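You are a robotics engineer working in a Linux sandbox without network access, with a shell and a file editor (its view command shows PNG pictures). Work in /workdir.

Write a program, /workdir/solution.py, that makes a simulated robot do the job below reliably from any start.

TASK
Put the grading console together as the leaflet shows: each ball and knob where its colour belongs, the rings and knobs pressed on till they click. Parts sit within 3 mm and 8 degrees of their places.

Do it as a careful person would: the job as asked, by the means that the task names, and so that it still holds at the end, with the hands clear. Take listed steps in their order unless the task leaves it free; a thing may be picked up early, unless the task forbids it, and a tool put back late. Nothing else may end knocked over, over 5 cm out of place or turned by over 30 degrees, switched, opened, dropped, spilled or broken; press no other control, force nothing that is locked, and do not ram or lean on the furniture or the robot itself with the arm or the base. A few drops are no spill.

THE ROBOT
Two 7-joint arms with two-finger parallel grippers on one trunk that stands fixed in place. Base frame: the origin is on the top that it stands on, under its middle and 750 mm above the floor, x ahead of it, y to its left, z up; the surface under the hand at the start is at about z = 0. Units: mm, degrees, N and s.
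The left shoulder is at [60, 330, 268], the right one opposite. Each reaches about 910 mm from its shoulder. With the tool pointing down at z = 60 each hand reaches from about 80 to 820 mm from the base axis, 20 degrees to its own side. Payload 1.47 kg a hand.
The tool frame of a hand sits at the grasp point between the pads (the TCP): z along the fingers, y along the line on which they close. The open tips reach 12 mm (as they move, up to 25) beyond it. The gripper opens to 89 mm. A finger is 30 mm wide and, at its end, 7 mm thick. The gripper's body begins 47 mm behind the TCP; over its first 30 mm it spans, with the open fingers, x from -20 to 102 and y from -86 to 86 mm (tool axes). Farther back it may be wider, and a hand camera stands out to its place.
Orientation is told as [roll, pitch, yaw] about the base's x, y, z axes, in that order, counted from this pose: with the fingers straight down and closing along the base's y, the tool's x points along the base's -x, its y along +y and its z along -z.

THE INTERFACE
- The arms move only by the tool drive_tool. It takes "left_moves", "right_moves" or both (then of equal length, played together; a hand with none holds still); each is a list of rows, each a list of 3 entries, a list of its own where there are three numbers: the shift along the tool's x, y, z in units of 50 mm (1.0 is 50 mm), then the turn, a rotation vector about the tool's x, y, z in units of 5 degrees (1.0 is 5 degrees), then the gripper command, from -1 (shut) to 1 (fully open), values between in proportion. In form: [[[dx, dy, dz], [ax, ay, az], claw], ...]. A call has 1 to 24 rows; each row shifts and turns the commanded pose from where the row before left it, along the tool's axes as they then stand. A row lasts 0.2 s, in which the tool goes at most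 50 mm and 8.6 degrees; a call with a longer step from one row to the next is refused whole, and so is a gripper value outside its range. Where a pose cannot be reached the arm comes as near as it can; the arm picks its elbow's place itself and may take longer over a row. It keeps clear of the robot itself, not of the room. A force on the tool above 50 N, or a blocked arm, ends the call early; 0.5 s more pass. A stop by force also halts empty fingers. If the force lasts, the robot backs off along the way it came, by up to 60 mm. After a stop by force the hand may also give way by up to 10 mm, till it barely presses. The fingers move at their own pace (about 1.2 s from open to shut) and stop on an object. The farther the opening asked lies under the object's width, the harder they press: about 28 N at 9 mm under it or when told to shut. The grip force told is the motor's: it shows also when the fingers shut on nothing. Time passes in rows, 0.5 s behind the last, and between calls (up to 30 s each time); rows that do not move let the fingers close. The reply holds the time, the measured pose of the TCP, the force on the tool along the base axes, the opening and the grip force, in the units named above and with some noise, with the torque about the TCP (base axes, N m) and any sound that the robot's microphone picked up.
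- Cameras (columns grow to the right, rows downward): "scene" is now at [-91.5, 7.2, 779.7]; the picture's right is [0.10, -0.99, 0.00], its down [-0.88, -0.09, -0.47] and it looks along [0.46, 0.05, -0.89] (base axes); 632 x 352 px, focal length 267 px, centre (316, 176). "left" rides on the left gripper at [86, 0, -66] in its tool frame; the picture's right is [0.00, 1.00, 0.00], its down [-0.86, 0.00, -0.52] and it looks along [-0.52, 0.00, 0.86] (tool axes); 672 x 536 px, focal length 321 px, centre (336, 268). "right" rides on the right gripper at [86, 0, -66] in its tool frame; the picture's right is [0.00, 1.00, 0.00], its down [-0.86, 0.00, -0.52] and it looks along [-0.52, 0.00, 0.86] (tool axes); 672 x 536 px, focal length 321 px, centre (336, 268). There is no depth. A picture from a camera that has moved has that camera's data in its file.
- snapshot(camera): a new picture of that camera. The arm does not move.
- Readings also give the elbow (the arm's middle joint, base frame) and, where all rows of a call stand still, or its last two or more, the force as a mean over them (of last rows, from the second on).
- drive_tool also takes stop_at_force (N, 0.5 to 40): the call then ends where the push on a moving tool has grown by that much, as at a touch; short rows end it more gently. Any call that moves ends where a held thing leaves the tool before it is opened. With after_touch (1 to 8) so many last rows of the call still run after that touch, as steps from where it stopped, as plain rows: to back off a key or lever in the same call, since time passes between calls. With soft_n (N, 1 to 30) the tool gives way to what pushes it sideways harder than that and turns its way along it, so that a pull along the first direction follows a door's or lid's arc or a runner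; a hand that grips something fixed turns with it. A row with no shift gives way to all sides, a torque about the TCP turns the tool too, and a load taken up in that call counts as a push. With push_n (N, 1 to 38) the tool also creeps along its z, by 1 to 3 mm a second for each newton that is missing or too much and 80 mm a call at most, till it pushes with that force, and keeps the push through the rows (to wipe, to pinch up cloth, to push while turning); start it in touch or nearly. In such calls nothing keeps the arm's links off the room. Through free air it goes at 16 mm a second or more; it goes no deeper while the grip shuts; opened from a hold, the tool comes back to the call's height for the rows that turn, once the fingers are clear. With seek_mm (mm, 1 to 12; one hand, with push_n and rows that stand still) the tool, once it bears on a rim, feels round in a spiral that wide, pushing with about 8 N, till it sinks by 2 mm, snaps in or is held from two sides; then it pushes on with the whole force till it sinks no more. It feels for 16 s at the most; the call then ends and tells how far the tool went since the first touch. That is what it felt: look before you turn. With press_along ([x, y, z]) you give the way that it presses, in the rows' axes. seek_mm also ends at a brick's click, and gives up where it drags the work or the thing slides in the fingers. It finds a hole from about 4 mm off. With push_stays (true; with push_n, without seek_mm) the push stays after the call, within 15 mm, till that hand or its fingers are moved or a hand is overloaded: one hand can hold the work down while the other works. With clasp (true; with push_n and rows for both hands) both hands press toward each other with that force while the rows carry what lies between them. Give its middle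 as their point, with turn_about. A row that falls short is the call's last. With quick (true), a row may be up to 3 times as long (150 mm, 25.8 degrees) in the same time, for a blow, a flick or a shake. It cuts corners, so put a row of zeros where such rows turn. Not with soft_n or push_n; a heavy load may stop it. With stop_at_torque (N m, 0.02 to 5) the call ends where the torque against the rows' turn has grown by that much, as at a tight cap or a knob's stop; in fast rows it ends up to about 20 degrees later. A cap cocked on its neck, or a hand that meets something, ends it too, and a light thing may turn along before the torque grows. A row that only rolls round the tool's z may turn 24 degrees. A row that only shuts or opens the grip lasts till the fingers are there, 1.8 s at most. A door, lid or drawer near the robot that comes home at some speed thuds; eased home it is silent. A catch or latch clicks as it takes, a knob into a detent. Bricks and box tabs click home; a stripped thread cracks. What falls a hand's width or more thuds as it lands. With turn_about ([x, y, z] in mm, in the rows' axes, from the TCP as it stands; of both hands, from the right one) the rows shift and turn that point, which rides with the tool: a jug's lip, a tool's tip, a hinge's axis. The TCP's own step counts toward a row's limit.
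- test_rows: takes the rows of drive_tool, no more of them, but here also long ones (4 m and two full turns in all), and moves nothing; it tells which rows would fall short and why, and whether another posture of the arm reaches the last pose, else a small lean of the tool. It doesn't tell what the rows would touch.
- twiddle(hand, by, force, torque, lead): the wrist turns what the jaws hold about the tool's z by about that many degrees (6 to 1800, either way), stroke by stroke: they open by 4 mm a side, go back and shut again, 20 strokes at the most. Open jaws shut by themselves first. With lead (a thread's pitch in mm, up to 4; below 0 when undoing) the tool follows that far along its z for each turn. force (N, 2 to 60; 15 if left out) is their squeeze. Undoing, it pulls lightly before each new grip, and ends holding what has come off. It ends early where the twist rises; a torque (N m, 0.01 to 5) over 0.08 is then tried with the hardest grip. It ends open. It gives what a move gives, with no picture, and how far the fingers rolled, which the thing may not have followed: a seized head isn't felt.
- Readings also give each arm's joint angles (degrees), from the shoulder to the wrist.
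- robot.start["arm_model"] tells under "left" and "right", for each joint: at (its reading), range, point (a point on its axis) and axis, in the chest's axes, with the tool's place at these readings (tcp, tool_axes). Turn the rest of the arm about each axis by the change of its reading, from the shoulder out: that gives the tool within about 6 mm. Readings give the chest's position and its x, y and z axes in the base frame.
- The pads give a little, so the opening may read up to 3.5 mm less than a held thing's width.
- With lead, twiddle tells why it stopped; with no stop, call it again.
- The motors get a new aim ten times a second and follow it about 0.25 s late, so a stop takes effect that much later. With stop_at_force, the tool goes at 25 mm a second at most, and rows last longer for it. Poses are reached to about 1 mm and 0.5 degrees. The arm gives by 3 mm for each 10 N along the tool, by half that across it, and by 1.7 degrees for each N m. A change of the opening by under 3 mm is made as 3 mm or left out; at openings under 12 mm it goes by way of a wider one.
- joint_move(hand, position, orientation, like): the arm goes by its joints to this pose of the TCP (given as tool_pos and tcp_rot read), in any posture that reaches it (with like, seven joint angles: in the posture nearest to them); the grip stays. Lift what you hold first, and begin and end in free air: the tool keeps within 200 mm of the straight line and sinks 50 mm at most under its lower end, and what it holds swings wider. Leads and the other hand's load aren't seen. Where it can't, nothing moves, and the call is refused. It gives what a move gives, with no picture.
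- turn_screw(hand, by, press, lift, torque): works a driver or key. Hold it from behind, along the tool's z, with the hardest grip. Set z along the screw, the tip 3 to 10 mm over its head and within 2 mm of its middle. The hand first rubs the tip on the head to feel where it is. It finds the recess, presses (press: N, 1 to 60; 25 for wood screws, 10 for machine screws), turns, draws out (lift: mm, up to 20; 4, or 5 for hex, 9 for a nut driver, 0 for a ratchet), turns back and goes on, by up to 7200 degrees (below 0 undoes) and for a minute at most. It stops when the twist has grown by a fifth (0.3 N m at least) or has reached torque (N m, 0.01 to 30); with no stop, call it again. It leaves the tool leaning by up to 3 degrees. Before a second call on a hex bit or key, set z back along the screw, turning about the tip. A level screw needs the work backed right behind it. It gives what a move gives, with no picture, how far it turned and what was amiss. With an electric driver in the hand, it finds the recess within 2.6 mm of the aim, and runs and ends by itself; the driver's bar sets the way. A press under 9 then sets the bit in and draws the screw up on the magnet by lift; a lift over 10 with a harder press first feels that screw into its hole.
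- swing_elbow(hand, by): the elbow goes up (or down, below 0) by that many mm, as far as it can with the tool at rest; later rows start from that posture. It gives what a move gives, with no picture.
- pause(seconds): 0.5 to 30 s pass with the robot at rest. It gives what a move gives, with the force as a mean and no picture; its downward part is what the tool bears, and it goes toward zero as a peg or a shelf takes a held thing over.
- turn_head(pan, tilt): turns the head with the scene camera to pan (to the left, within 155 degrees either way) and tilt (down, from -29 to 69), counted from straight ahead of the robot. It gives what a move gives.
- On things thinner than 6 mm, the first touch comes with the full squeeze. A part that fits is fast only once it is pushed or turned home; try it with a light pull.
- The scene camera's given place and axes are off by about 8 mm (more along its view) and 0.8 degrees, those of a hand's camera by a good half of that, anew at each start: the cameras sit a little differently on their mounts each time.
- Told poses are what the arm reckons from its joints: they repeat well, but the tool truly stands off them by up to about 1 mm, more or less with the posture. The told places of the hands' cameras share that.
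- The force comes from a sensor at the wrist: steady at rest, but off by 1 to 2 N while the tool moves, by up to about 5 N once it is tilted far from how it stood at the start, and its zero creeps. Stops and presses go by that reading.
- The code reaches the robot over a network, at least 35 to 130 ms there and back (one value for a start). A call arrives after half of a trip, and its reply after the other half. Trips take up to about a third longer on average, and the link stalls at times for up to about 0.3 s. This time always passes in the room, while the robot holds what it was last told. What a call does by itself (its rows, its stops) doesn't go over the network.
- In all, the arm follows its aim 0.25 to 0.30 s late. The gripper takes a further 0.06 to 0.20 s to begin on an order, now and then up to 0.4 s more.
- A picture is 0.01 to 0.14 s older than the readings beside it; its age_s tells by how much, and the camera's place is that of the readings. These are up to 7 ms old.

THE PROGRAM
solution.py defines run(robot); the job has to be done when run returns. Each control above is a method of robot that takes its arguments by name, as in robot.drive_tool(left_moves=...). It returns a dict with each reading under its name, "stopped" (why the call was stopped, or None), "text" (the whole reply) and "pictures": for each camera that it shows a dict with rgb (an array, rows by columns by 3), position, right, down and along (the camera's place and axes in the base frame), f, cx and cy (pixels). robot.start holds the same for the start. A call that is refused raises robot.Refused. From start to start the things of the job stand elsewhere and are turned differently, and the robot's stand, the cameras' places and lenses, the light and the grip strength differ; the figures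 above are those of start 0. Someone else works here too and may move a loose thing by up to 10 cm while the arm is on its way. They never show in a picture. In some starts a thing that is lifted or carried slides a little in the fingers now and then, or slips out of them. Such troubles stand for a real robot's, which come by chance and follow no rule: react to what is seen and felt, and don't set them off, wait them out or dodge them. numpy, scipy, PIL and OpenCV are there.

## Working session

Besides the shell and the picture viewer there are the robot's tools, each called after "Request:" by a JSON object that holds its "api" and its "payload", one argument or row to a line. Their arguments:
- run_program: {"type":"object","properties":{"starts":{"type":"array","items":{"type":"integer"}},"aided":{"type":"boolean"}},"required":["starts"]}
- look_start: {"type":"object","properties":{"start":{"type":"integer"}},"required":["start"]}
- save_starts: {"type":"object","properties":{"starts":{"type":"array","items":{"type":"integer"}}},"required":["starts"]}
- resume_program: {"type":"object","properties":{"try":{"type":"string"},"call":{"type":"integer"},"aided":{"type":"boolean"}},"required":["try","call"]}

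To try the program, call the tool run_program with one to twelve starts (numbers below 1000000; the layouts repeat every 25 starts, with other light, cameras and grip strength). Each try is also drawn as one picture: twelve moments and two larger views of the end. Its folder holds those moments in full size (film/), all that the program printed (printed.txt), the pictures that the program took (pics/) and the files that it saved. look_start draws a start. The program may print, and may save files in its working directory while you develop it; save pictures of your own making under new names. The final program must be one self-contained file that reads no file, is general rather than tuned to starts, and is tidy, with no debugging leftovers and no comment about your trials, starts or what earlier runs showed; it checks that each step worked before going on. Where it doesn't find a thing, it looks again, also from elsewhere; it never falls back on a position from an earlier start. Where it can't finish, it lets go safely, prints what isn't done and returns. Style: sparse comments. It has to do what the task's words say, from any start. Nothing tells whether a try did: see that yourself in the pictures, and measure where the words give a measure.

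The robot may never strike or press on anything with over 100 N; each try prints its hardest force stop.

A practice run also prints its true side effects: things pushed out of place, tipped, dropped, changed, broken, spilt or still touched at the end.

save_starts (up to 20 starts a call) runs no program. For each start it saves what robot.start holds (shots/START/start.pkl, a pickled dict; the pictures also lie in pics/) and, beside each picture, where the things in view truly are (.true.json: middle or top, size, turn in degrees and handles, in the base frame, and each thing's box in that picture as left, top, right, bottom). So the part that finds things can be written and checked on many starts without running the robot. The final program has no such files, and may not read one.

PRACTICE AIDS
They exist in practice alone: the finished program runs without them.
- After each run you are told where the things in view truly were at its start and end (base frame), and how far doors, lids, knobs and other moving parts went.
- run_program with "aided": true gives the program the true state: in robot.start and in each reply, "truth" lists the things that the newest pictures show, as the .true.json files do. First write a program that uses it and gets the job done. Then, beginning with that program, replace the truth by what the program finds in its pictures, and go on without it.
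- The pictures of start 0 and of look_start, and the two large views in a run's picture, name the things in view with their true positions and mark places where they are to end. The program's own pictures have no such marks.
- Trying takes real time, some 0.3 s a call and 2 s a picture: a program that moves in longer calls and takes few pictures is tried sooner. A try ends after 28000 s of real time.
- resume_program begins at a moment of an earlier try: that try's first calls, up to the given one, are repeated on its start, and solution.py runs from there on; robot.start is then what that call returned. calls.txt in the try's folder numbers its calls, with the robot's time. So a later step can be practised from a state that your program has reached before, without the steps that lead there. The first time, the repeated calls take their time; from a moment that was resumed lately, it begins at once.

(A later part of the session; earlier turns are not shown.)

```bash
cd /workdir; ls -la . src dev runs; cat src/a_geometry.py
```

```text
.:
total 40
drwxr-xr-x  8 agent agent 4096 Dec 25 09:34 .
drwxr-xr-x 22 root  root  4096 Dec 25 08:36 ..
drwxr-xr-x  2 agent agent 4096 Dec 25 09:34 dev
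drwxr-xr-x  2 agent agent 4096 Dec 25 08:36 pics
drwxr-xr-x  6 agent agent 4096 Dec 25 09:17 runs
drwxr-xr-x 27 agent agent 4096 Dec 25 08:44 shots
-rw-r--r--  1 agent agent 7238 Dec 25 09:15 solution.py
drwxr-xr-x  2 agent agent 4096 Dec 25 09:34 src
drwxr-xr-x  3 agent agent 4096 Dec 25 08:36 start0

dev:
total 8396
drwxr-xr-x 2 agent agent    4096 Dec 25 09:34 .
drwxr-xr-x 8 agent agent    4096 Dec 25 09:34 ..
-rw-r--r-- 1 agent agent    4412 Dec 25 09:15 base.py
-rw-r--r-- 1 agent agent     297 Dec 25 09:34 build.py
-rw-r--r-- 1 agent agent   27485 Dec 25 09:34 core.py
-rw-r--r-- 1 agent agent    2800 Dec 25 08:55 geo.py
-rw-r--r-- 1 agent agent  631486 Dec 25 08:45 hands0.jpg
-rw-r--r-- 1 agent agent  663505 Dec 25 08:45 hands1.jpg
-rw-r--r-- 1 agent agent  617847 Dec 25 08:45 hands2.jpg
-rw-r--r-- 1 agent agent  647437 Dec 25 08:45 hands3.jpg
-rw-r--r-- 1 agent agent  132054 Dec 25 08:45 hands4.jpg
-rw-r--r-- 1 agent agent     740 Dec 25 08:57 k.py
-rw-r--r-- 1 agent agent    1525 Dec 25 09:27 meas.py
-rw-r--r-- 1 agent agent     422 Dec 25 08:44 mont.py
-rw-r--r-- 1 agent agent     542 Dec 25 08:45 mont2.py
-rw-r--r-- 1 agent agent  684884 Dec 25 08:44 scenes0.jpg
-rw-r--r-- 1 agent agent  664796 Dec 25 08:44 scenes1.jpg
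-rw-r--r-- 1 agent agent  524588 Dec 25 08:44 scenes2.jpg
-rw-r--r-- 1 agent agent     708 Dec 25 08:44 summ.py
-rw-r--r-- 1 agent agent 1664537 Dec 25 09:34 t.png
-rw-r--r-- 1 agent agent 2252513 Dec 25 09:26 t1.png
-rw-r--r-- 1 agent agent    1556 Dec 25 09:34 t1.py
-rw-r--r-- 1 agent agent     737 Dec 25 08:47 tile.py
-rw-r--r-- 1 agent agent     711 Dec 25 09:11 tp.py
-rw-r--r-- 1 agent agent     212 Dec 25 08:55 x004.pkl

runs:
total 24
drwxr-xr-x 6 agent agent 4096 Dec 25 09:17 .
drwxr-xr-x 8 agent agent 4096 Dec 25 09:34 ..
drwxr-xr-x 4 agent agent 4096 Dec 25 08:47 003_start0
drwxr-xr-x 4 agent agent 4096 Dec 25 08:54 004_start0
drwxr-xr-x 4 agent agent 4096 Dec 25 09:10 005_start0
drwxr-xr-x 4 agent agent 4096 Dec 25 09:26 006_start2

src:
total 40
drwxr-xr-x 2 agent agent  4096 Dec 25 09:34 .
drwxr-xr-x 8 agent agent  4096 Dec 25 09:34 ..
-rw-r--r-- 1 agent agent  9697 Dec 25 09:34 a_geometry.py
-rw-r--r-- 1 agent agent 17786 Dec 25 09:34 b_vision.py
"""Puts the grading console together in the leaflet's order: balls, rings, knobs.

Lengths are in mm and angles in degrees. The console's frame lies on the table
under its middle, with x toward the leaflet and y to the left.
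"""
from dataclasses import dataclass, field, replace
from functools import lru_cache
from itertools import product

import cv2
import numpy as np
from scipy.optimize import least_squares, linear_sum_assignment
from scipy.spatial.transform import Rotation

UP = np.array([0.0, 0.0, 1.0])
TOOL_DOWN = np.diag([-1.0, 1.0, -1.0])
FULL_OPEN = 89.0

BOARD_TOP, PLATE_TOP, SHAFT_TOP = 11.0, 47.0, 61.0
SOCKETS = [(-30.0, y) for y in (108.0, 0.0, -108.0)]
SHAFTS = [(43.0, y) for y in (128.0, 64.0, 0.0, -64.0, -128.0)]
BALL_RESTS = [(x, 255.0) for x in (-85.0, 0.0, 85.0)]
BOARD = np.array([[-165, -340, -50], [355, 340, BOARD_TOP]])
BODY = np.array([[-85, -170, 0], [85, 170, PLATE_TOP]])
DISPLAY = np.array([[73, -170, 0], [85, 170, 61]])
LEAFLET_FOOT, LEAFLET_BACK, LEAFLET_SIDE, LEAFLET_TOP = 159.5, 353.0, 210.0, 276.0
LEAFLET_UP = np.array([0.4515, 0.0, 0.8923])
MAST_BLOCK = np.array([[-70, -26, 92], [62, 26, 116]])
MAST_POSTS = [(0, 0, 51, 50), (0, 0, 42, 95), (0, 0, 19, 800)]

HUES = {'red': 0, 'orange': 25, 'yellow': 48, 'green': 135, 'blue': 220}


@dataclass(frozen=True)
class Kind:
    name: str
    radius: float
    height: float
    colours: tuple
    seated: float
    chamfer: float = 0.0
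    bore: float = 0.0


BALL = Kind('ball', 20.0, 40.0, ('grey', 'blue', 'orange'), 45.0)
RING = Kind('ring', 29.5, 11.0, ('silver',), 52.5, 1.5, 18.0)
KNOB = Kind('knob', 11.0, 19.0, ('white', 'red', 'green', 'blue', 'yellow'), 59.5, 1.5)


@dataclass(eq=False)
class Part:
    kind: Kind
    centre: np.ndarray
    axis: np.ndarray = field(default_factory=UP.copy)
    colour: str = ''
    score: float = 0.0
    distance: float = np.inf
    way_known: bool = False

    @property
    def lying(self):
        return abs(self.axis[2]) < 0.5

    @property
    def upright(self):
        return self.axis[2] >= 0.5

    @property
    def top(self):
        c = abs(self.axis[2])
        return self.centre[2] + c * self.kind.height / 2 + np.sqrt(max(0, 1 - c * c)) * self.kind.radius

    @property
    def spread(self):
        return np.hypot(self.kind.radius, self.kind.height / 2) if self.lying else self.kind.radius


class Setback(Exception):
    """A step did not work out and has to be tried afresh."""


def norm(v):
    return np.linalg.norm(v, axis=-1)


def unit(v):
    return v / np.maximum(norm(v), 1e-9)[..., None]


def wrap(angle):
    return (angle + 180) % 360 - 180


def turn(rotvec):
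    return Rotation.from_rotvec(rotvec, degrees=True).as_matrix()


def turn_between(a, b):
    """The rotation vector, in a's axes, that takes the axes a to the axes b."""
    return Rotation.from_matrix(a.T @ b).as_rotvec(degrees=True)


def tipping(a, b):
    """The shortest rotation that takes the direction a to b."""
    normal = np.cross(a, b)
    return turn(unit(normal) * np.degrees(np.arctan2(norm(normal), a @ b)))


def heading(v):
    return np.degrees(np.arctan2(v[1], v[0]))


def level(angle):
    a = np.radians(angle)
    return np.stack([np.cos(a), np.sin(a), np.zeros_like(a)], -1)


def tool_axes(yaw, lean=0.0, roll=0.0):
    """The tool pointing down; a positive lean lifts the side with the camera."""
    return Rotation.from_euler('xyz', [roll, lean, yaw], degrees=True).as_matrix() @ TOOL_DOWN


class Frame:
    def __init__(self, x, y, yaw):
        self.origin, self.yaw = np.array([x, y, 0.0]), yaw
        self.axes = turn(yaw * UP)

    def to_base(self, points):
        return np.asarray(points, float) @ self.axes.T + self.origin

    def to_local(self, points):
        return (points - self.origin) @ self.axes


def tip_reach(width):
    """How far the finger tips stand beyond the TCP at this opening."""
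    return np.sqrt(55.0 ** 2 - ((width - 19.3) / 2) ** 2) - 29.75


def gripper_boxes(width):
    """The fingers and the palm as (low corner, high corner) in the tool's frame."""
    half, tip = width / 2, tip_reach(width)
    knuckle = np.array([half + 12, tip - 48])
    elbow = np.array([50 + 0.34 * width, -41 - 0.32 * width])
    finger = [((-15, half, tip - 44), (15, half + 7, tip)),
              ((-9, half + 7, tip - 44), (9, half + 14, tip - 8)),
              ((-14, half, tip - 68), (14, half + 18, tip - 42))]
    for y, z in np.linspace(knuckle, elbow, 5)[1:]:
        finger.append(((-8, y - 7, z - 20), (8, y + 7, z + 7)))
    mirrored = [((a[0], -b[1], a[2]), (b[0], -a[1], b[2])) for a, b in finger]
    return np.array(finger + mirrored + [((-22, -54, -68), (22, 54, -47))], float)


@lru_cache(maxsize=None)
def gripper_points(width):
    """Points on the whole hand with its camera, in the tool's frame."""
    rear = [((-30, -54, -125), (30, 54, -68)), ((-40, -50, -180), (40, 50, -125)),
            ((-55, -20, -128), (-30, 20, -78)), ((74, -20, -104), (112, 20, -60))]
    points = []
    for low, high in np.concatenate([gripper_boxes(width), rear]):
        step = 7.5 if high[2] > -10 else 25.0
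        counts = np.ceil((high - low) / step).astype(int) + 1
        grid = np.array(list(product(*map(np.linspace, low, high, counts))))
        points.append(grid[(np.isclose(grid, low) | np.isclose(grid, high)).sum(1) >= 2])
    return np.concatenate(points)


def box_gap(points, box):
    d = np.maximum(box[0] - points, points - box[1])
    return norm(np.maximum(d, 0)) + np.minimum(d.max(-1), 0)


def post_gap(points, posts):
    """Distance to the nearest of some upright cylinders (x, y, radius, top)."""
    posts = np.asarray(posts, float)
    side = np.hypot(points[..., :1] - posts[:, 0], points[..., 1:2] - posts[:, 1]) - posts[:, 2]
    over = points[..., 2:] - posts[:, 3]
    return (np.hypot(np.maximum(side, 0), np.maximum(over, 0)) + np.minimum(np.maximum(side, over), 0)).min(-1)


class Bench:
    """What stands on the table: the kit, the robot's own feet and the parts."""

    def __init__(self, shoulders):
        self.frame = None
        self.parts = []
        self.posts = MAST_POSTS + [(x, y, r, z) for x, y, _ in shoulders for r, z in ((66, 14), (48, 330))]

    def floor(self, points):
        local = self.frame.to_local(points)[..., :2]
        height = np.zeros(local.shape[:-1])
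        for box in (BOARD, BODY):
            height[((local >= box[0, :2]) & (local <= box[1, :2])).all(-1)] = box[1, 2]
        return height

    def relief(self, points):
        """The height of whatever a ring could rest on."""
        height, local = self.floor(points), self.frame.to_local(points)
        for rest in BALL_RESTS:
            height[abs(norm(local[:, :2] - rest) - 17) < 3] = BOARD_TOP + 4
        for shaft in SHAFTS:
            height[norm(local[:, :2] - shaft) < 4] = SHAFT_TOP
        height[box_gap(local * [1, 1, 0] + UP, DISPLAY) < 0] = DISPLAY[1, 2]
        for part in self.parts:
            if part.kind is BALL and part.centre[2] > PLATE_TOP - 6:
                inside = BALL.radius ** 2 - norm(points[:, :2] - part.centre[:2]) ** 2
                height = np.where(inside > 0, part.centre[2] + np.sqrt(abs(inside)), height)
        return height

    def floor_gap(self, points):
        local, wider = self.frame.to_local(points), np.array([[-1, -1, 0], [1, 1, 0]])
        return np.minimum.reduce([points[..., 2], box_gap(local, BOARD + wider), box_gap(local, BODY + wider),
                                  post_gap(local, [(x, y, 21, BOARD_TOP + 4) for x, y in BALL_RESTS])])

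    def wall_gap(self, points):
        """Distance to the fixed things that stand up from the table and the board."""
        gap = np.minimum(post_gap(points, self.posts), box_gap(points, MAST_BLOCK))
        if self.frame is None:
            return gap
        local = self.frame.to_local(points)
        x, y, z = np.moveaxis(local, -1, 0)
        face = (LEAFLET_FOOT - x) * LEAFLET_UP[2] + (z - BOARD_TOP) * LEAFLET_UP[0]
        leaflet = np.maximum.reduce([face, x - LEAFLET_BACK, abs(y) - LEAFLET_SIDE, z - LEAFLET_TOP])
        return np.minimum.reduce([gap, leaflet, box_gap(local, DISPLAY), box_gap(local, BODY - [0 * UP, 7 * UP])])

    def gap(self, points, skip=None):
        """Distance to all that the hand must not touch, the floors apart."""
        gap = self.wall_gap(points)
        if self.frame is None:
            return gap
        posts = [(*self.frame.to_base([*s, 0])[:2], 3.5, SHAFT_TOP) for s in SHAFTS]
        if skip is not None:
            posts = [p for p in posts if norm(p[:2] - skip[:2]) > 4]
        posts += [(*p.centre[:2], p.spread, p.top) for p in self.parts
                  if skip is None or norm(p.centre[:2] - skip[:2]) > 4]
        return np.minimum(gap, post_gap(points, posts))

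    def hides(self, points, eye):
        steps = np.array([7, 12, 18, 26, 36, 50, 70, 95, 125, 165, 220, 290])
        rays = eye - points
        along = np.minimum(steps, norm(rays)[:, None] - 30)
        return (self.wall_gap(points[:, None] + unit(rays)[:, None] * along[..., None]) < 0).any(1)

    def resting_ring(self, xy):
        """The ring at this spot, tilted so that its middle lies lowest."""
        under = np.concatenate([r * level(np.arange(0, 360, 7.5)) for r in (19, 22.5, 26, 29)])
        height = self.relief(np.array([*xy, 0]) + under)
        slopes = np.concatenate([np.tan(np.radians(t)) * level(np.arange(0, 360, 10)) for t in range(0, 27)])
        middle = (height - slopes @ under.T).max(1)
        best = np.argmin(middle + 0.5 * norm(slopes))
        axis = unit(UP - slopes[best])
        return Part(RING, np.array([*xy, middle[best] + RING.height / 2 / axis[2]]), axis)
```

```bash
cd /workdir; cat src/b_vision.py; cat dev/t1.py; cat dev/build.py
```

```text
class View:
    """One picture, with its camera's pose corrected by the mount's error."""

    def __init__(self, picture, mount=np.zeros(6), white=np.ones(3)):
        self.rgb = np.asarray(picture['rgb'], np.float32)
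        u, _, vt = np.linalg.svd(np.array([picture['right'], picture['down'], picture['along']], float).T)
        self.told = np.array(picture['position'], float), u @ vt
        self.f, self.middle = picture['f'], np.array([picture['cx'], picture['cy']]) - 0.5
        self.white = white
        self.remount(mount)
        self.free = np.zeros(self.rgb.shape[:2], np.float32)
        self.free[3:-3, 3:-3] = 1
        self.smooth = cv2.GaussianBlur(self.rgb, (0, 0), 0.8)
        self.tensor = gradient_tensor(self.smooth)
        self.grain = 1.0 + 2.0 * np.sqrt(np.median(self.tensor[..., 0] + self.tensor[..., 2]))

    def remount(self, mount):
        position, axes = self.told
        self.eye, self.axes = position + axes @ mount[:3], axes @ turn(mount[3:])

    def mask_gripper(self, position, axes, width, margin):
        cover = np.zeros(self.free.shape, np.uint8)
        for box in gripper_boxes(width):
            corners = self.project(np.array(list(product(*box.T))) @ axes.T + position)
            cv2.fillConvexPoly(cover, cv2.convexHull(np.round(corners).astype(np.int32)), 1)
        self.free[cv2.dilate(cover, np.ones((2 * margin + 1,) * 2, np.uint8)) > 0] = 0

    def project(self, points):
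        q = (points - self.eye) @ self.axes
        return q[..., :2] / np.maximum(q[..., 2:], 1.0) * self.f + self.middle

    def on_plane(self, uv, z):
        ray = np.concatenate([(uv - self.middle) / self.f, np.ones_like(uv[..., :1])], -1) @ self.axes.T
        return self.eye + ray * (z - self.eye[2]) / ray[..., 2:]

    def sees(self, points):
        return sample(self.free, self.project(points)) > 0.5

    def colour(self, points):
        """The median colour at these points, the light's cast taken out."""
        seen = points[self.sees(points)]
        return np.median(sample(self.smooth, self.project(seen)), 0) / self.white if len(seen) else np.ones(3)

    def from_above(self, middle, z, half, step):
        span = np.arange(-half, half, step)
        points = np.stack(np.meshgrid(middle[0] + span, middle[1] + span, [z], indexing='ij'), -1)[:, :, 0]
        uv = self.project(points)
        return points, sample(self.smooth, uv), sample(self.free, uv)


def sample(image, uv, mode=cv2.INTER_LINEAR):
    uv = np.clip(uv, -50, 2000).astype(np.float32)
    if uv.ndim == 2:
        return cv2.remap(image, uv[None], None, mode)[0]
    return cv2.remap(image, uv, None, mode)


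def gradient_tensor(image):
    gx, gy = (cv2.Scharr(image, cv2.CV_32F, i, 1 - i, scale=1 / 32) for i in (1, 0))
    return np.dstack([np.einsum('ijk,ijk->ij', a, b) for a, b in ((gx, gx), (gx, gy), (gy, gy))])


def colour_name(rgb, names):
    """The first name is the one for no colour."""
    hue, saturation, _ = cv2.cvtColor(np.float32([[rgb / max(rgb.max(), 1e-6)]]), cv2.COLOR_RGB2HSV)[0, 0]
    if saturation < 0.36:
        return names[0]
    name = min(names[1:], key=lambda n: abs(wrap(hue - HUES[n])), default=None)
    return name if name and abs(wrap(hue - HUES[name])) < 35 else None


def circle(axis, count):
    """Radial directions round an axis, and their tangents."""
    a = unit(np.cross(axis, [1.0, 0, 0] if abs(axis[0]) < 0.8 else [0, 1.0, 0]))
    b = np.cross(axis, a)
    angle = np.linspace(0, 2 * np.pi, count, endpoint=False)[:, None]
    return np.cos(angle) * a + np.sin(angle) * b, np.cos(angle) * b - np.sin(angle) * a


def outline(part, eye):
    """The part's visible edges as points, tangents and weights."""
    kind, centre, axis = part.kind, part.centre, part.axis
    sight = eye - centre
    if kind is BALL:
        radial, tangent = circle(unit(sight), 48)
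        sine = kind.radius / norm(sight)
        return centre + kind.radius * (sine * unit(sight) + np.sqrt(1 - sine ** 2) * radial), tangent, np.ones(48)
    radial, tangent = circle(axis, 48 if kind is RING else 32)
    r, h, c = kind.radius, kind.height / 2, kind.chamfer
    rims = [(r, -h, -axis, radial, 0.4), (r, h - c, radial, radial + axis, 0.15),
            (r - c, h, radial + axis, axis, 0.4)]
    if kind.bore:
        rims.append((kind.bore, h, axis, axis, 1.0))
    pieces = []
    for radius, height, below, above, crease in rims:
        points = centre + radius * radial + height * axis
        faces = sum((((eye - points) * normal).sum(1) > 0).astype(int) for normal in (below, above))
        pieces.append((points[faces > 0], tangent[faces > 0], np.where(faces == 1, 1.0, crease)[faces > 0]))
    across = sight - (sight @ axis) * axis
    if norm(across) > 1.2 * r:
        sine = r / norm(across)
        count = int(kind.height / 2.2 * norm(across) / norm(sight))
        heights = np.linspace(-h, h - c, count + 2)[1:-1, None]
        for side in (-1, 1):
            out = sine * unit(across) + side * np.sqrt(1 - sine ** 2) * np.cross(axis, unit(across))
            pieces.append((centre + r * out + heights * axis, np.tile(axis, (count, 1)), np.ones(count)))
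    return [np.concatenate(column) for column in zip(*pieces)]


class Edges:
    """The picture's edges (or bright lines) across a model's points."""
    STEP = 0.5

    def __init__(self, view, points, tangents, reach, lines=False):
        self.uv = view.project(points)
        along = unit(view.project(points + 0.2 * tangents) - self.uv)
        self.normal = along[:, ::-1] * [1, -1]
        q = (points - view.eye) @ view.axes
        pull = np.c_[self.normal, -(self.normal * q[:, :2]).sum(1) / q[:, 2]] * view.f / q[:, 2:]
        self.pull = pull @ view.axes.T
        self.span = np.arange(-np.ceil(reach), np.ceil(reach) + 0.1, self.STEP)
        track = self.uv[:, None] + self.span[:, None] * self.normal[:, None]
        if lines:
            grey = sample(view.smooth, track, cv2.INTER_CUBIC).mean(2)
            sides = np.pad(grey, ((0, 0), (6, 6)), 'edge')
            strength = grey
            contrast = np.maximum(grey - np.maximum(sides[:, :-12], sides[:, 12:]), 0)
            quality = contrast ** 2 / (contrast ** 2 + (3 * view.grain) ** 2)
        else:
            xx, xy, yy = np.moveaxis(sample(view.tensor, track, cv2.INTER_CUBIC), 2, 0)
            nx, ny = self.normal.T[..., None]
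            total = np.maximum(xx + yy, 1e-6)
            across = np.clip(nx * nx * xx + 2 * nx * ny * xy + ny * ny * yy, 1e-6, total)
            strength = np.sqrt(across)
            quality = np.maximum(5 * across - 4 * total, 0) / (total + view.grain ** 2)
            quality *= np.sqrt(strength / cv2.dilate(strength, np.ones((1, 13), np.uint8)))
        before, here, after = strength[:, :-2], strength[:, 1:-1], strength[:, 2:]
        quality = quality[:, 1:-1] * ((here > before) & (here >= after))
        offset = self.span[1:-1] + self.STEP * 0.5 * (after - before) / np.maximum(2 * here - before - after, 1e-6)
        best = np.argsort(-quality, 1)[:, :3 + int(reach / 4)]
        self.quality = np.take_along_axis(quality, best, 1)
        self.offset = np.take_along_axis(np.clip(offset, -99, 99), best, 1)

    def nearest(self, shift, blur):
        """For each point, moved across by shift, the best edge's offset and how well it fits."""
        fit = self.quality * np.exp(-0.5 * ((self.offset - shift[:, None]) / blur) ** 2)
        rows, best = np.arange(len(fit)), fit.argmax(1)
        return self.offset[rows, best], fit[rows, best]

    def search(self, slopes, weights, ranges):
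        """The best step on a grid; slopes are pixels across for each unit of each freedom."""
        ranges = np.asarray(ranges, float)
        counts = np.ceil(ranges * np.sqrt((slopes ** 2).mean(0)) / 0.8)
        coarse = max(1.0, (np.prod(2 * counts + 1) / 4000) ** (1 / max(1, np.count_nonzero(counts))))
        grid = np.stack(np.meshgrid(*[np.linspace(-r, r, 2 * int(np.ceil(n / coarse)) + 1)
                                      for r, n in zip(ranges, counts)]), -1).reshape(-1, len(ranges))
        apart = (self.span[:, None] - self.offset[:, None]) / coarse
        table = (self.quality[:, None] * np.exp(-0.5 * apart ** 2)).max(2) * weights[:, None]
        cells = np.clip(np.rint((grid @ slopes.T - self.span[0]) / self.STEP), 0, len(self.span) - 1).astype(int)
        votes = table[np.arange(len(table)), cells].sum(1)
        return grid[np.argmax(votes * (1 - 0.02 * ((grid / np.maximum(ranges, 1e-6)) ** 2).sum(1)))]

    def polish(self, slopes, weights, step, stiffness, pulled_to):
        for blur in (1.6, 1.2, 0.9, 0.8):
            offset, fit = self.nearest(slopes @ step, blur)
            weighted = slopes.T * (weights * fit)
            step = np.linalg.solve(weighted @ slopes + np.diag(stiffness), weighted @ offset + stiffness * pulled_to)
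        return step, weights @ self.nearest(slopes @ step, 0.9)[1] / weights.sum()


def freedom(shift=None, about=None, reach=0.0, sway=10.0):
    """One way that a part may move in a fit: searched within reach, held back beyond about sway."""
    return np.r_[np.zeros(3) if shift is None else shift, np.zeros(3) if about is None else about, reach, sway]


def fit_part(view, part, freedoms, bench=None):
    """Moves the part till its outline lies on the picture's edges, and scores the match."""
    freedoms = np.array(freedoms)
    shifts, abouts, ranges = freedoms[:, :3], freedoms[:, 3:6], freedoms[:, 6]
    stiffness, gone = 1 / freedoms[:, 7] ** 2, np.zeros(len(freedoms))
    for first in (True, False):
        points, tangents, weights = outline(part, view.eye)
        seen = view.sees(points)
        if bench and not first:
            seen &= ~bench.hides(points + 2 * UP, view.eye)
        share = weights[seen].sum() / weights.sum()
        if share < 0.4:
            return replace(part, score=0.0)
        points, tangents, weights = points[seen], tangents[seen], weights[seen]
        distance = norm(part.centre - view.eye)
        scale = view.f / max((part.centre - view.eye) @ view.axes[:, 2], 30)
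        edges = Edges(view, points, tangents, 4 + first * 1.4 * scale * (ranges * norm(shifts)).max())
        slopes = edges.pull @ shifts.T + np.cross(points - part.centre, edges.pull) @ np.radians(abouts.T)
        step = edges.search(slopes, weights, ranges) if first else np.zeros(len(freedoms))
        step, score = edges.polish(slopes, weights, step, stiffness, -gone)
        gone += step
        part = replace(part, centre=part.centre + step @ shifts, axis=turn(step @ abouts) @ part.axis,
                       score=score * min(1.0, 0.45 + 0.65 * share), distance=distance)
        if score < 0.25:
            break
    return part


def slide(reach):
    return [freedom(shift=level(a), reach=reach) for a in (0.0, 90.0)]


def fit_resting(view, part, reach, bench):
    """Fits a part that lies on something, so that its height is known."""
    freedoms = slide(reach)
    if part.lying:
        freedoms.append(freedom(about=UP, reach=15, sway=30))
    if part.kind is RING and part.axis[2] < 0.999:
        freedoms += [freedom(about=level(a), sway=1.5) for a in (0.0, 90.0)] + [freedom(shift=UP, sway=0.7)]
    return fit_part(view, part, freedoms, bench)


def name_colour(view, part):
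    if part.kind is RING:
        spots = part.centre + 5.5 * part.axis + 23 * circle(part.axis, 24)[0]
    else:
        sight = unit(view.eye - part.centre)
        shares = (0.2, 0.4, 0.55) if part.kind is BALL else (0.25, 0.5, 0.7)
        spots = part.centre + np.concatenate([s * part.kind.radius * circle(sight, 12)[0] for s in shares])
    return colour_name(view.colour(spots), part.kind.colours)


def bore_contrast(view, part):
    """How plainly the knob's end that faces the camera shows a hole (0: not at all)."""
    out = part.axis * np.sign((view.eye - part.centre) @ part.axis)
    face, radial = part.centre + out * KNOB.height / 2, circle(out, 12)[0]
    grey = view.smooth.max(2)
    contrast = 0.0
    for middle in face + np.r_[[np.zeros(3)], 0.8 * radial[::2]]:
        hole = sample(grey, view.project(middle + 1.4 * radial)).mean()
        rim = sample(grey, view.project(middle + 5.8 * radial))
        contrast = max(contrast, (np.percentile(rim, 25) - hole) / (np.median(rim) + 10))
    return contrast


@lru_cache(maxsize=None)
def circle_kernels(radius, blur):
    y, x = np.mgrid[-int(radius + 3 * blur):int(radius + 3 * blur) + 1, -int(radius + 3 * blur):int(radius + 3 * blur) + 1]
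    band = np.exp(-0.5 * ((np.hypot(x, y) - radius) / blur) ** 2)
    twice = 2 * np.arctan2(y, x)
    return [np.float32(band * f(twice) / band.sum()) for f in (np.cos, np.sin)]


def round_spots(view, middle, z, radii, half):
    """Where round outlines with these radii may lie at this height."""
    points, image, free = view.from_above(middle, z, half, 1.0)
    xx, xy, yy = np.moveaxis(gradient_tensor(image), 2, 0)
    damp = cv2.erode(free, np.ones((3, 3), np.uint8)) / (xx + yy + (1.5 * view.grain) ** 2)
    fields = np.float32((xx - yy) * damp), np.float32(2 * xy * damp)
    answer = sum(cv2.filter2D(f, -1, k, borderType=cv2.BORDER_CONSTANT)
                 for radius in radii for f, k in zip(fields, circle_kernels(radius, 1.8))) / len(radii)
    peaks = (answer == cv2.dilate(answer, np.ones((11, 11), np.uint8))) & (answer > 0.14) & (free > 0.5)
    return points[peaks][np.argsort(-answer[peaks])]


def guesses(view, bench, kind, spot):
    """The ways a part could lie so that it shows at this spot."""
    uv = view.project(spot)
    for floor in (0.0, BOARD_TOP, PLATE_TOP):
        if abs(floor - spot[2]) > 30 + 10 * (floor < PLATE_TOP):
            continue
        if kind is RING:
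            top = view.on_plane(uv, floor + kind.height)
            for _ in range(2):
                ring = bench.resting_ring(top[:2])
                top = view.on_plane(uv, ring.centre[2] + kind.height / 2)
            yield bench.resting_ring((top - ring.axis * kind.height / 2)[:2])
            if bench.floor(top) == floor and ring.axis[2] < 0.999:
                yield Part(RING, view.on_plane(uv, floor + kind.height) - UP * kind.height / 2)
            continue
        centre = view.on_plane(uv, floor + (kind.radius if kind is BALL else 14))
        if floor not in bench.floor(centre + 6 * level(np.arange(0, 360, 90))):
            continue
        yield Part(kind, np.array([*centre[:2], floor + kind.height / 2]))
        if kind is KNOB:
            for yaw in range(0, 180, 30):
                yield Part(kind, view.on_plane(uv, floor + kind.radius), level(float(yaw)))


def plausible(bench, part):
    local = bench.frame.to_local(part.centre)
    if bench.wall_gap(part.centre) < 0.6 * min(part.kind.radius, part.kind.height / 2):
        return False
    if part.kind is RING:
        return True
    floor = part.centre[2] - (part.kind.radius if part.lying else part.kind.height / 2)
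    floors = bench.floor(part.centre + (2 if floor > 5 else 8) * level(np.arange(0, 360, 45)))
    on_floor = (abs(floors - floor) < 2).any() if floor > 5 else (floors == 0).all()
    return on_floor and not (part.kind is BALL and norm(local[:2] - SOCKETS).min() < 16)


def find_parts(view, bench, half=330):
    """All the loose parts that this picture shows."""
    ahead = view.on_plane(view.middle - [0, 60], 0.0)
    half = min(half, int(1.1 * view.eye[2]))
    found = []
    for (kind, radii, height), floor in product(
            ((RING, (RING.bore, 28.5), 11), (BALL, (21.0,), 20), (KNOB, (11.0,), 16)), (6.0, PLATE_TOP)):
        spots = round_spots(view, ahead, floor + height, radii, half)
        if len(spots):
            near_console = box_gap(bench.frame.to_local(spots) * [1, 1, 0] + UP, BODY)
            keep = near_console < 8 if floor == PLATE_TOP else near_console > 0
            spots = spots[keep & ~bench.hides(spots + 8 * UP, view.eye)]
        for spot in spots[:12]:
            if any(p.score > 0.7 and norm(p.centre - view.on_plane(view.project(spot), p.centre[2])) < p.spread
                   and p.kind is not KNOB for p in found):
                continue
            fits = [fit_resting(view, g, 5.0, bench) for g in guesses(view, bench, kind, spot)]
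            fits = [p for p in fits if p.score > 0.3 and plausible(bench, p)]
            if fits:
                best = max(fits, key=lambda p: p.score - 0.04 * p.lying)
                best.colour = name_colour(view, best)
                if best.colour:
                    found.append(best)
    return found


def console_lines(frame):
    """The circles printed round the sockets."""
    radial, tangent = circle(UP, 48)
    points = np.concatenate([frame.to_base([*s, PLATE_TOP]) + 30.0 * radial for s in SOCKETS])
    return points, np.tile(tangent, (len(SOCKETS), 1))


def fit_console(view, frame, reach):
    """The console's frame as this picture has it, and how well it matches."""
    for first in (True, False):
        points, tangents = console_lines(frame)
        seen = view.sees(points)
        if seen.sum() < 40:
            return frame, 0.0
        points, tangents = points[seen], tangents[seen]
        scale = view.f / ((points - view.eye) @ view.axes[:, 2]).min()
        edges = Edges(view, points, tangents, 6 + first * 1.6 * scale * reach, lines=True)
        slopes = np.c_[edges.pull[:, :2], np.radians(np.cross(points - frame.origin, edges.pull)[:, 2]),
                       edges.pull[:, 2]]
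        weights = np.ones(len(points))
        step = edges.search(slopes, weights, [reach, reach, reach / 4, reach / 4]) if first else step * [0, 0, 0, 1]
        step, score = edges.polish(slopes, weights, step, np.full(4, 0.01), np.zeros(4))
        frame = Frame(*(frame.origin[:2] + step[:2]), frame.yaw + step[2])
    return frame, score
import sys,pickle,time; sys.path.insert(0,'dev')
import core; from core import *
def load(d,n,mount=np.zeros(6)):
    r=pickle.load(open(f'runs/{d}/{n}.pkl','rb')); h=list(r['pictures'])[0]; st=r['state']
    v=View(r['pictures'][h],mount); v.tool=np.array(st[h+'_tool_pos']),tool_axes(*st[h+'_tcp_rot'][::-1]); v.w=st[h+'_grip_width']
    v.mask_gripper(*v.tool,v.w,1)
    return v
def draw(v,parts,sc=2):
    im=cv2.resize((v.rgb*(0.6+0.4*v.free[...,None])).astype(np.uint8)[...,::-1],None,fx=sc,fy=sc,interpolation=cv2.INTER_CUBIC)
    for p in parts:
        for q,w in zip(*outline(p,v.eye)[::2]):
            cv2.circle(im,tuple(np.round(((v.project(q)+.5)*sc-.5)).astype(int).tolist()),1,(0,255,0) if w==1 else (255,0,255),-1)
        u=(v.project(p.centre)*sc).astype(int)
        cv2.putText(im,f'{p.colour} {p.kind.name} {p.score:.2f}',(int(u[0])+15,int(u[1])-15),0,.5,(0,0,255),1)
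    return im
if __name__=='__main__':
    m=pickle.load(open('dev/x004.pkl','rb'))[:6]
    b=Bench([(60,330,268),(60,-330,268)]); b.frame=Frame(360,-20.7,0)
    for i in range(8):
        v=load('004_start0',f'v{i}',m); t=time.time(); f,s=fit_console(v,Frame(370,-30,3),20); t1=time.time()
        ps=find_parts(v,b)
        print(i,np.round(f.origin,2),round(f.yaw,2),round(s,2),round(v.grain,1),round(t1-t,2),round(time.time()-t1,2))
        for p in ps: print('    ',p.colour,p.kind.name,np.round(p.centre,1),np.round(p.axis,2),round(p.score,2))
        if i==3: a=draw(v,ps,1.4)
        if i==5: c=draw(v,ps,1.4)
    cv2.imwrite('dev/t.png',np.hstack([a,c]))
import glob,sys
src='\n\n'.join(open(f).read() for f in sorted(glob.glob('/workdir/src/[a-z]_*.py')))
open('/workdir/dev/core.py','w').write(src)
if len(sys.argv)>1:
    extra=''.join('\n\n'+open(f).read() for f in sys.argv[1:] if f!='clean')
    open('/workdir/solution.py','w').write(src+extra)
```

```bash
cd /workdir; cat dev/base.py; cat dev/geo.py; cat dev/tp.py; cat dev/summ.py
```

```text
import numpy as np, cv2, pickle, time
from scipy.spatial.transform import Rotation as Rot
R0=np.diag([-1.,1,-1])
def rpy2R(r): return Rot.from_euler('xyz',r,degrees=True).as_matrix()@R0
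def R2rpy(R): return Rot.from_matrix(R@R0).as_euler('xyz',degrees=True)
class Bot:
    def __init__(s,robot):
        s.r=robot; s.last=robot.start; s.g={'left':1.,'right':1.}; s.n=0
    def pose(s,h): return np.array(s.last[h+'_tool_pos'],float), rpy2R(s.last[h+'_tcp_rot'])
    def rows(s,h,p,R,g=None,step=45,turn=8,start=None):
        p0,Ra=start or s.pose(h)
        rv=Rot.from_matrix(Ra.T@R).as_rotvec(degrees=True)
        n=int(max(1,np.ceil(np.linalg.norm(p-p0)/step),np.ceil(np.linalg.norm(rv)/turn)))
        out=[]
        for i in range(n):
            Ri=Ra@Rot.from_rotvec(rv*i/n,degrees=True).as_matrix()
            out.append([(Ri.T@(p-p0)/n/50).tolist(),(rv/n/5).tolist(),s.g[h] if g is None else g])
        return out
    def drive(s,h,rows,**k):
        for i in range(0,len(rows),24):
            s.last=s.r.drive_tool(**{h+'_moves':rows[i:i+24]},**k)
        s.g[h]=rows[-1][2]
        return s.last
    def go(s,h,p,rpy=(0,0,0),g=None,step=45,**k):
        R=rpy if np.shape(rpy)==(3,3) else rpy2R(rpy)
        r=s.drive(h,s.rows(h,np.array(p,float),R,g,step),**k)
        (r['stopped'] or 'heard' in r) and s.show(h,'go %s'%np.round(p,1))
        return r
    def grip(s,h,w):
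        g=float(np.clip(w/89*2-1,-1,1))
        r=s.drive(h,[[[0,0,0],[0,0,0],g]]); (r['stopped'] or 'heard' in r) and s.show(h,'grip %s'%w); return r
    def show(s,h,tag=''):
        r=s.last
        print(tag,'t',r['clock'],r[h+'_tool_pos'],r[h+'_tcp_rot'],'F',r[h+'_ft_force'],'w',r[h+'_grip_width'],r[h+'_grip_force'],(r['stopped'] or '')[:18],{k:v for k,v in r.items() if 'sound' in k or 'hear' in k} or '')
    def snap(s,h,name):
        r=s.r.snapshot(camera=h)
        s.save(r,name); return r
    def save(s,r,name):
        r=dict(r); r['state']={k:v for k,v in s.last.items() if k not in ('pictures','truth')}
        pickle.dump(r,open(name+'.pkl','wb'))
    def touch(s,h,d,f=3,step=2):
        p,R=s.pose(h)
        rows=s.rows(h,p+np.array(d,float),R,step=step)
        for i in range(0,len(rows),24):
            s.last=s.r.drive_tool(**{h+'_moves':rows[i:i+24]},stop_at_force=f)
            if s.last['stopped']: break
        s.show(h,'touch %s'%f)
        return s.last
    def jm(s,h,p,rpy=(0,0,0),j3=0):
        R=rpy if np.shape(rpy)==(3,3) else rpy2R(rpy)
        q=Kin(s.r.start,h).ik(np.array(p,float),R,j3)
        t0=s.last['clock']
        try:
            s.last=s.r.joint_move(hand=h,position=[float(v) for v in p],orientation=R2rpy(R).tolist(),like=q.tolist())
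        except s.r.Refused as e:
            print('REFUSED',p,rpy,np.round(q),e); return None
        (s.last['stopped'] or 'heard' in s.last) and s.show(h,'jm %s'%np.round(p,1)); pass
        return s.last
    def say(s):
        print('   TEXT:',' | '.join(l for l in s.last['text'].split('\n') if not l.startswith(('left_','right_','chest','head','clock')) and 'joints allow' not in l)[:400])
def tip(w): return np.sqrt(55**2-((w-19.3)/2)**2)-29.75
class Kin:
    def __init__(s,start,h):
        m=start['arm_model'][h]; c=np.array(start['chest position'])
        s.at=np.array(m['at']); s.pt=np.array(m['point'])+c; s.ax=np.array(m['axis']); s.ax/=np.linalg.norm(s.ax,axis=1)[:,None]
        s.tcp=np.array(m['tcp'])+c; s.R=np.array(m['tool_axes']).T; s.rng=np.array(m['range'])
    def fk(s,q):
        Rs=Rot.from_rotvec(s.ax*(q-s.at)[:,None],degrees=True).as_matrix()
        R=np.eye(3); t=np.zeros(3); P=[];A=[]
        for i in range(7):
            P.append(R@s.pt[i]+t); A.append(R@s.ax[i])
            t=t+R@(s.pt[i]-Rs[i]@s.pt[i]); R=R@Rs[i]
        return R@s.tcp+t,R@s.R,np.array(P),np.array(A)
    def ik(s,p,R,j3=0):
        d=p-s.pt[0]; q=np.array([np.degrees(np.arctan2(d[1],d[0]))*s.ax[0,2],0,j3,125,0,55,0.])
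        _,Rq,_,A=s.fk(q); q[6]=np.degrees(np.arctan2(np.cross(Rq[:,0],R[:,0])@A[6],Rq[:,0]@R[:,0]))
        free=[0,1,3,4,5,6]
        for _ in range(60):
            pq,Rq,P,A=s.fk(q); e=np.r_[p-pq,200*Rot.from_matrix(R@Rq.T).as_rotvec()]
            if np.linalg.norm(e)<.05: break
            J=np.c_[np.cross(A,pq-P),200*A].T[:,free]
            dq=np.degrees(np.linalg.solve(J.T@J+25*np.eye(6),J.T@e)); q[free]+=dq*min(1,20/abs(dq).max())
        q[6]=(q[6]+180)%360-180
        return q
import sys; sys.path.insert(0,'dev')
from base import *
from scipy.optimize import least_squares
from scipy.ndimage import map_coordinates
V=[pickle.load(open(f'runs/004_start0/v{i}.pkl','rb')) for i in range(8)]
def cam(v,x):
    p=v['pictures']['right']; R=np.array([p['right'],p['down'],p['along']]).T
    u,_,vt=np.linalg.svd(R); R=u@vt
    return p['position']+R@x[:3], R@Rot.from_rotvec(x[3:6],degrees=True).as_matrix(), p['f']*(1+x[6]), x[7]
def proj(c,P):
    q=(P-c[0])@c[1]; u=q[...,:2]/q[...,2:]
    u=u*(1+c[3]*(u**2).sum(-1,keepdims=True))
    return u*c[2]+[335.5,267.5]
def ortho(v,c,z,x0,x1,y0,y1,s):
    X,Y=np.meshgrid(np.arange(x1,x0,-s),np.arange(y1,y0,-s),indexing='ij')
    uv=proj(c,np.stack([X,Y,0*X+z],-1)).astype(np.float32)
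    return cv2.remap(v['pictures']['right']['rgb'],uv[...,0],uv[...,1],cv2.INTER_CUBIC)[...,::-1]
if __name__=='__main__':
    for v in V[:2]:
        p=v['pictures']['right']; st=v['state']; R=rpy2R(st['right_tcp_rot'])
        print(R.T@(p['position']-st['right_tool_pos']),R.T@p['along'],p['age_s'])
    x=np.zeros(8); g=np.array([335,-20,100,30.5,47.])
    a=np.linspace(0,2*np.pi,48,endpoint=False)
    def pts(g,dr=0):
        return np.concatenate([np.stack([g[0]+(g[3]+dr)*np.cos(a),g[1]+k*g[2]+(g[3]+dr)*np.sin(a),0*a+g[4]],-1) for k in (-1,0,1)])
    cv2.imwrite('dev/t.png',ortho(V[1],cam(V[1],x),47,260,460,-200,160,.25))
    for it,rng in enumerate([9,6,3,2,2]):
        obs=[]
        for v in V:
            c=cam(v,x); im=v['pictures']['right']['rgb'].astype(float).mean(2)
            d=np.arange(-rng,rng+.01,.1)
            uv=np.stack([proj(c,pts(g,k)) for k in d],1)
            pr=map_coordinates(im,[uv[...,1],uv[...,0]],order=3,cval=0)
            k=pr.argmax(1); ok=(pr.max(1)>np.median(pr,1)+25)&(k>2)&(k<len(d)-3)&(pr.min(1)>0)
            obs.append((ok,uv[np.arange(len(k)),k]))
        def res(q,sep=False):
            out=[]
            for v,(ok,uv) in zip(V,obs):
                c=cam(v,q[:8]); A=proj(c,pts(q[8:])); 
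                ray=np.c_[(uv-[335.5,267.5])/c[2],np.ones(len(uv))]
                ray[:,:2]/=(1+c[3]*(ray[:,:2]**2).sum(1,keepdims=True))
                ray=ray@c[1].T; P=c[0]+ray*((q[12]-c[0][2])/ray[:,2:])
                C=np.repeat([[q[8],q[9]+k*q[10]] for k in (-1,0,1)],48,0)
                out.append((np.linalg.norm(P[:,:2]-C,axis=1)-q[11])[ok])
            return out if sep else np.r_[np.concatenate(out),q[6:8]*(1000 if it<3 else 0),(q[12]-47)*(10 if it<4 else 0)]
        q=least_squares(res,np.r_[x,g],loss='soft_l1',f_scale=.3).x; x,g=q[:8],q[8:]
        print(np.round(x,3),np.round(g,2),[(len(r),round(float(np.median(abs(r))),2)) for r in res(q,True)])
    pickle.dump(x,open('dev/x004.pkl','wb'))
    cv2.imwrite('dev/t.png',ortho(V[1],cam(V[1],x),47,260,460,-200,160,.25))
import sys, cv2, numpy as np, pickle
# tp.py dir cols scale crop(x0,x1,y0,y1 in flipped)|- names...
d,cols,sc,crop=sys.argv[1],int(sys.argv[2]),float(sys.argv[3]),sys.argv[4]
ims=[]
for f in sys.argv[5:]:
    r=pickle.load(open(f'{d}/{f}.pkl','rb')); im=list(r['pictures'].values())[0]['rgb'][::-1,::-1,::-1].copy()
    if crop!='-':
        x0,x1,y0,y1=map(int,crop.split(',')); im=im[y0:y1,x0:x1]
    im=cv2.resize(im,None,fx=sc,fy=sc,interpolation=cv2.INTER_CUBIC if sc>1 else cv2.INTER_AREA)
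    cv2.putText(im,f,(5,20),0,.6,(0,0,255),2)
    ims.append(im)
while len(ims)%cols: ims.append(np.zeros_like(ims[0]))
cv2.imwrite('dev/t.png',np.vstack([np.hstack(ims[i:i+cols]) for i in range(0,len(ims),cols)]))
import pickle, json, glob, numpy as np, cv2
for s in range(25):
    d=pickle.load(open(f'shots/{s}/start.pkl','rb'))
    th={}
    for c in ['scene','left','right']:
        for t in json.load(open(f'shots/{s}/pics/000_{c}.true.json'))['things']:
            th[(t['name'],tuple(t['centre']))]=t
    print('---',s,d['left_tool_pos'],d['left_tcp_rot'],d['right_tool_pos'],d['right_tcp_rot'],d['head pan, tilt'],d['chest position'], d['pictures']['left']['f'], d['pictures']['scene']['f'])
    for t in th.values():
        print('  ',t['name'].replace('grading console ','').replace('encoder ',''),[int(x) for x in t['centre']],[int(x) for x in t['size']],int(t['yaw']),t['tilt'] or '', end=' |')
    print()
```

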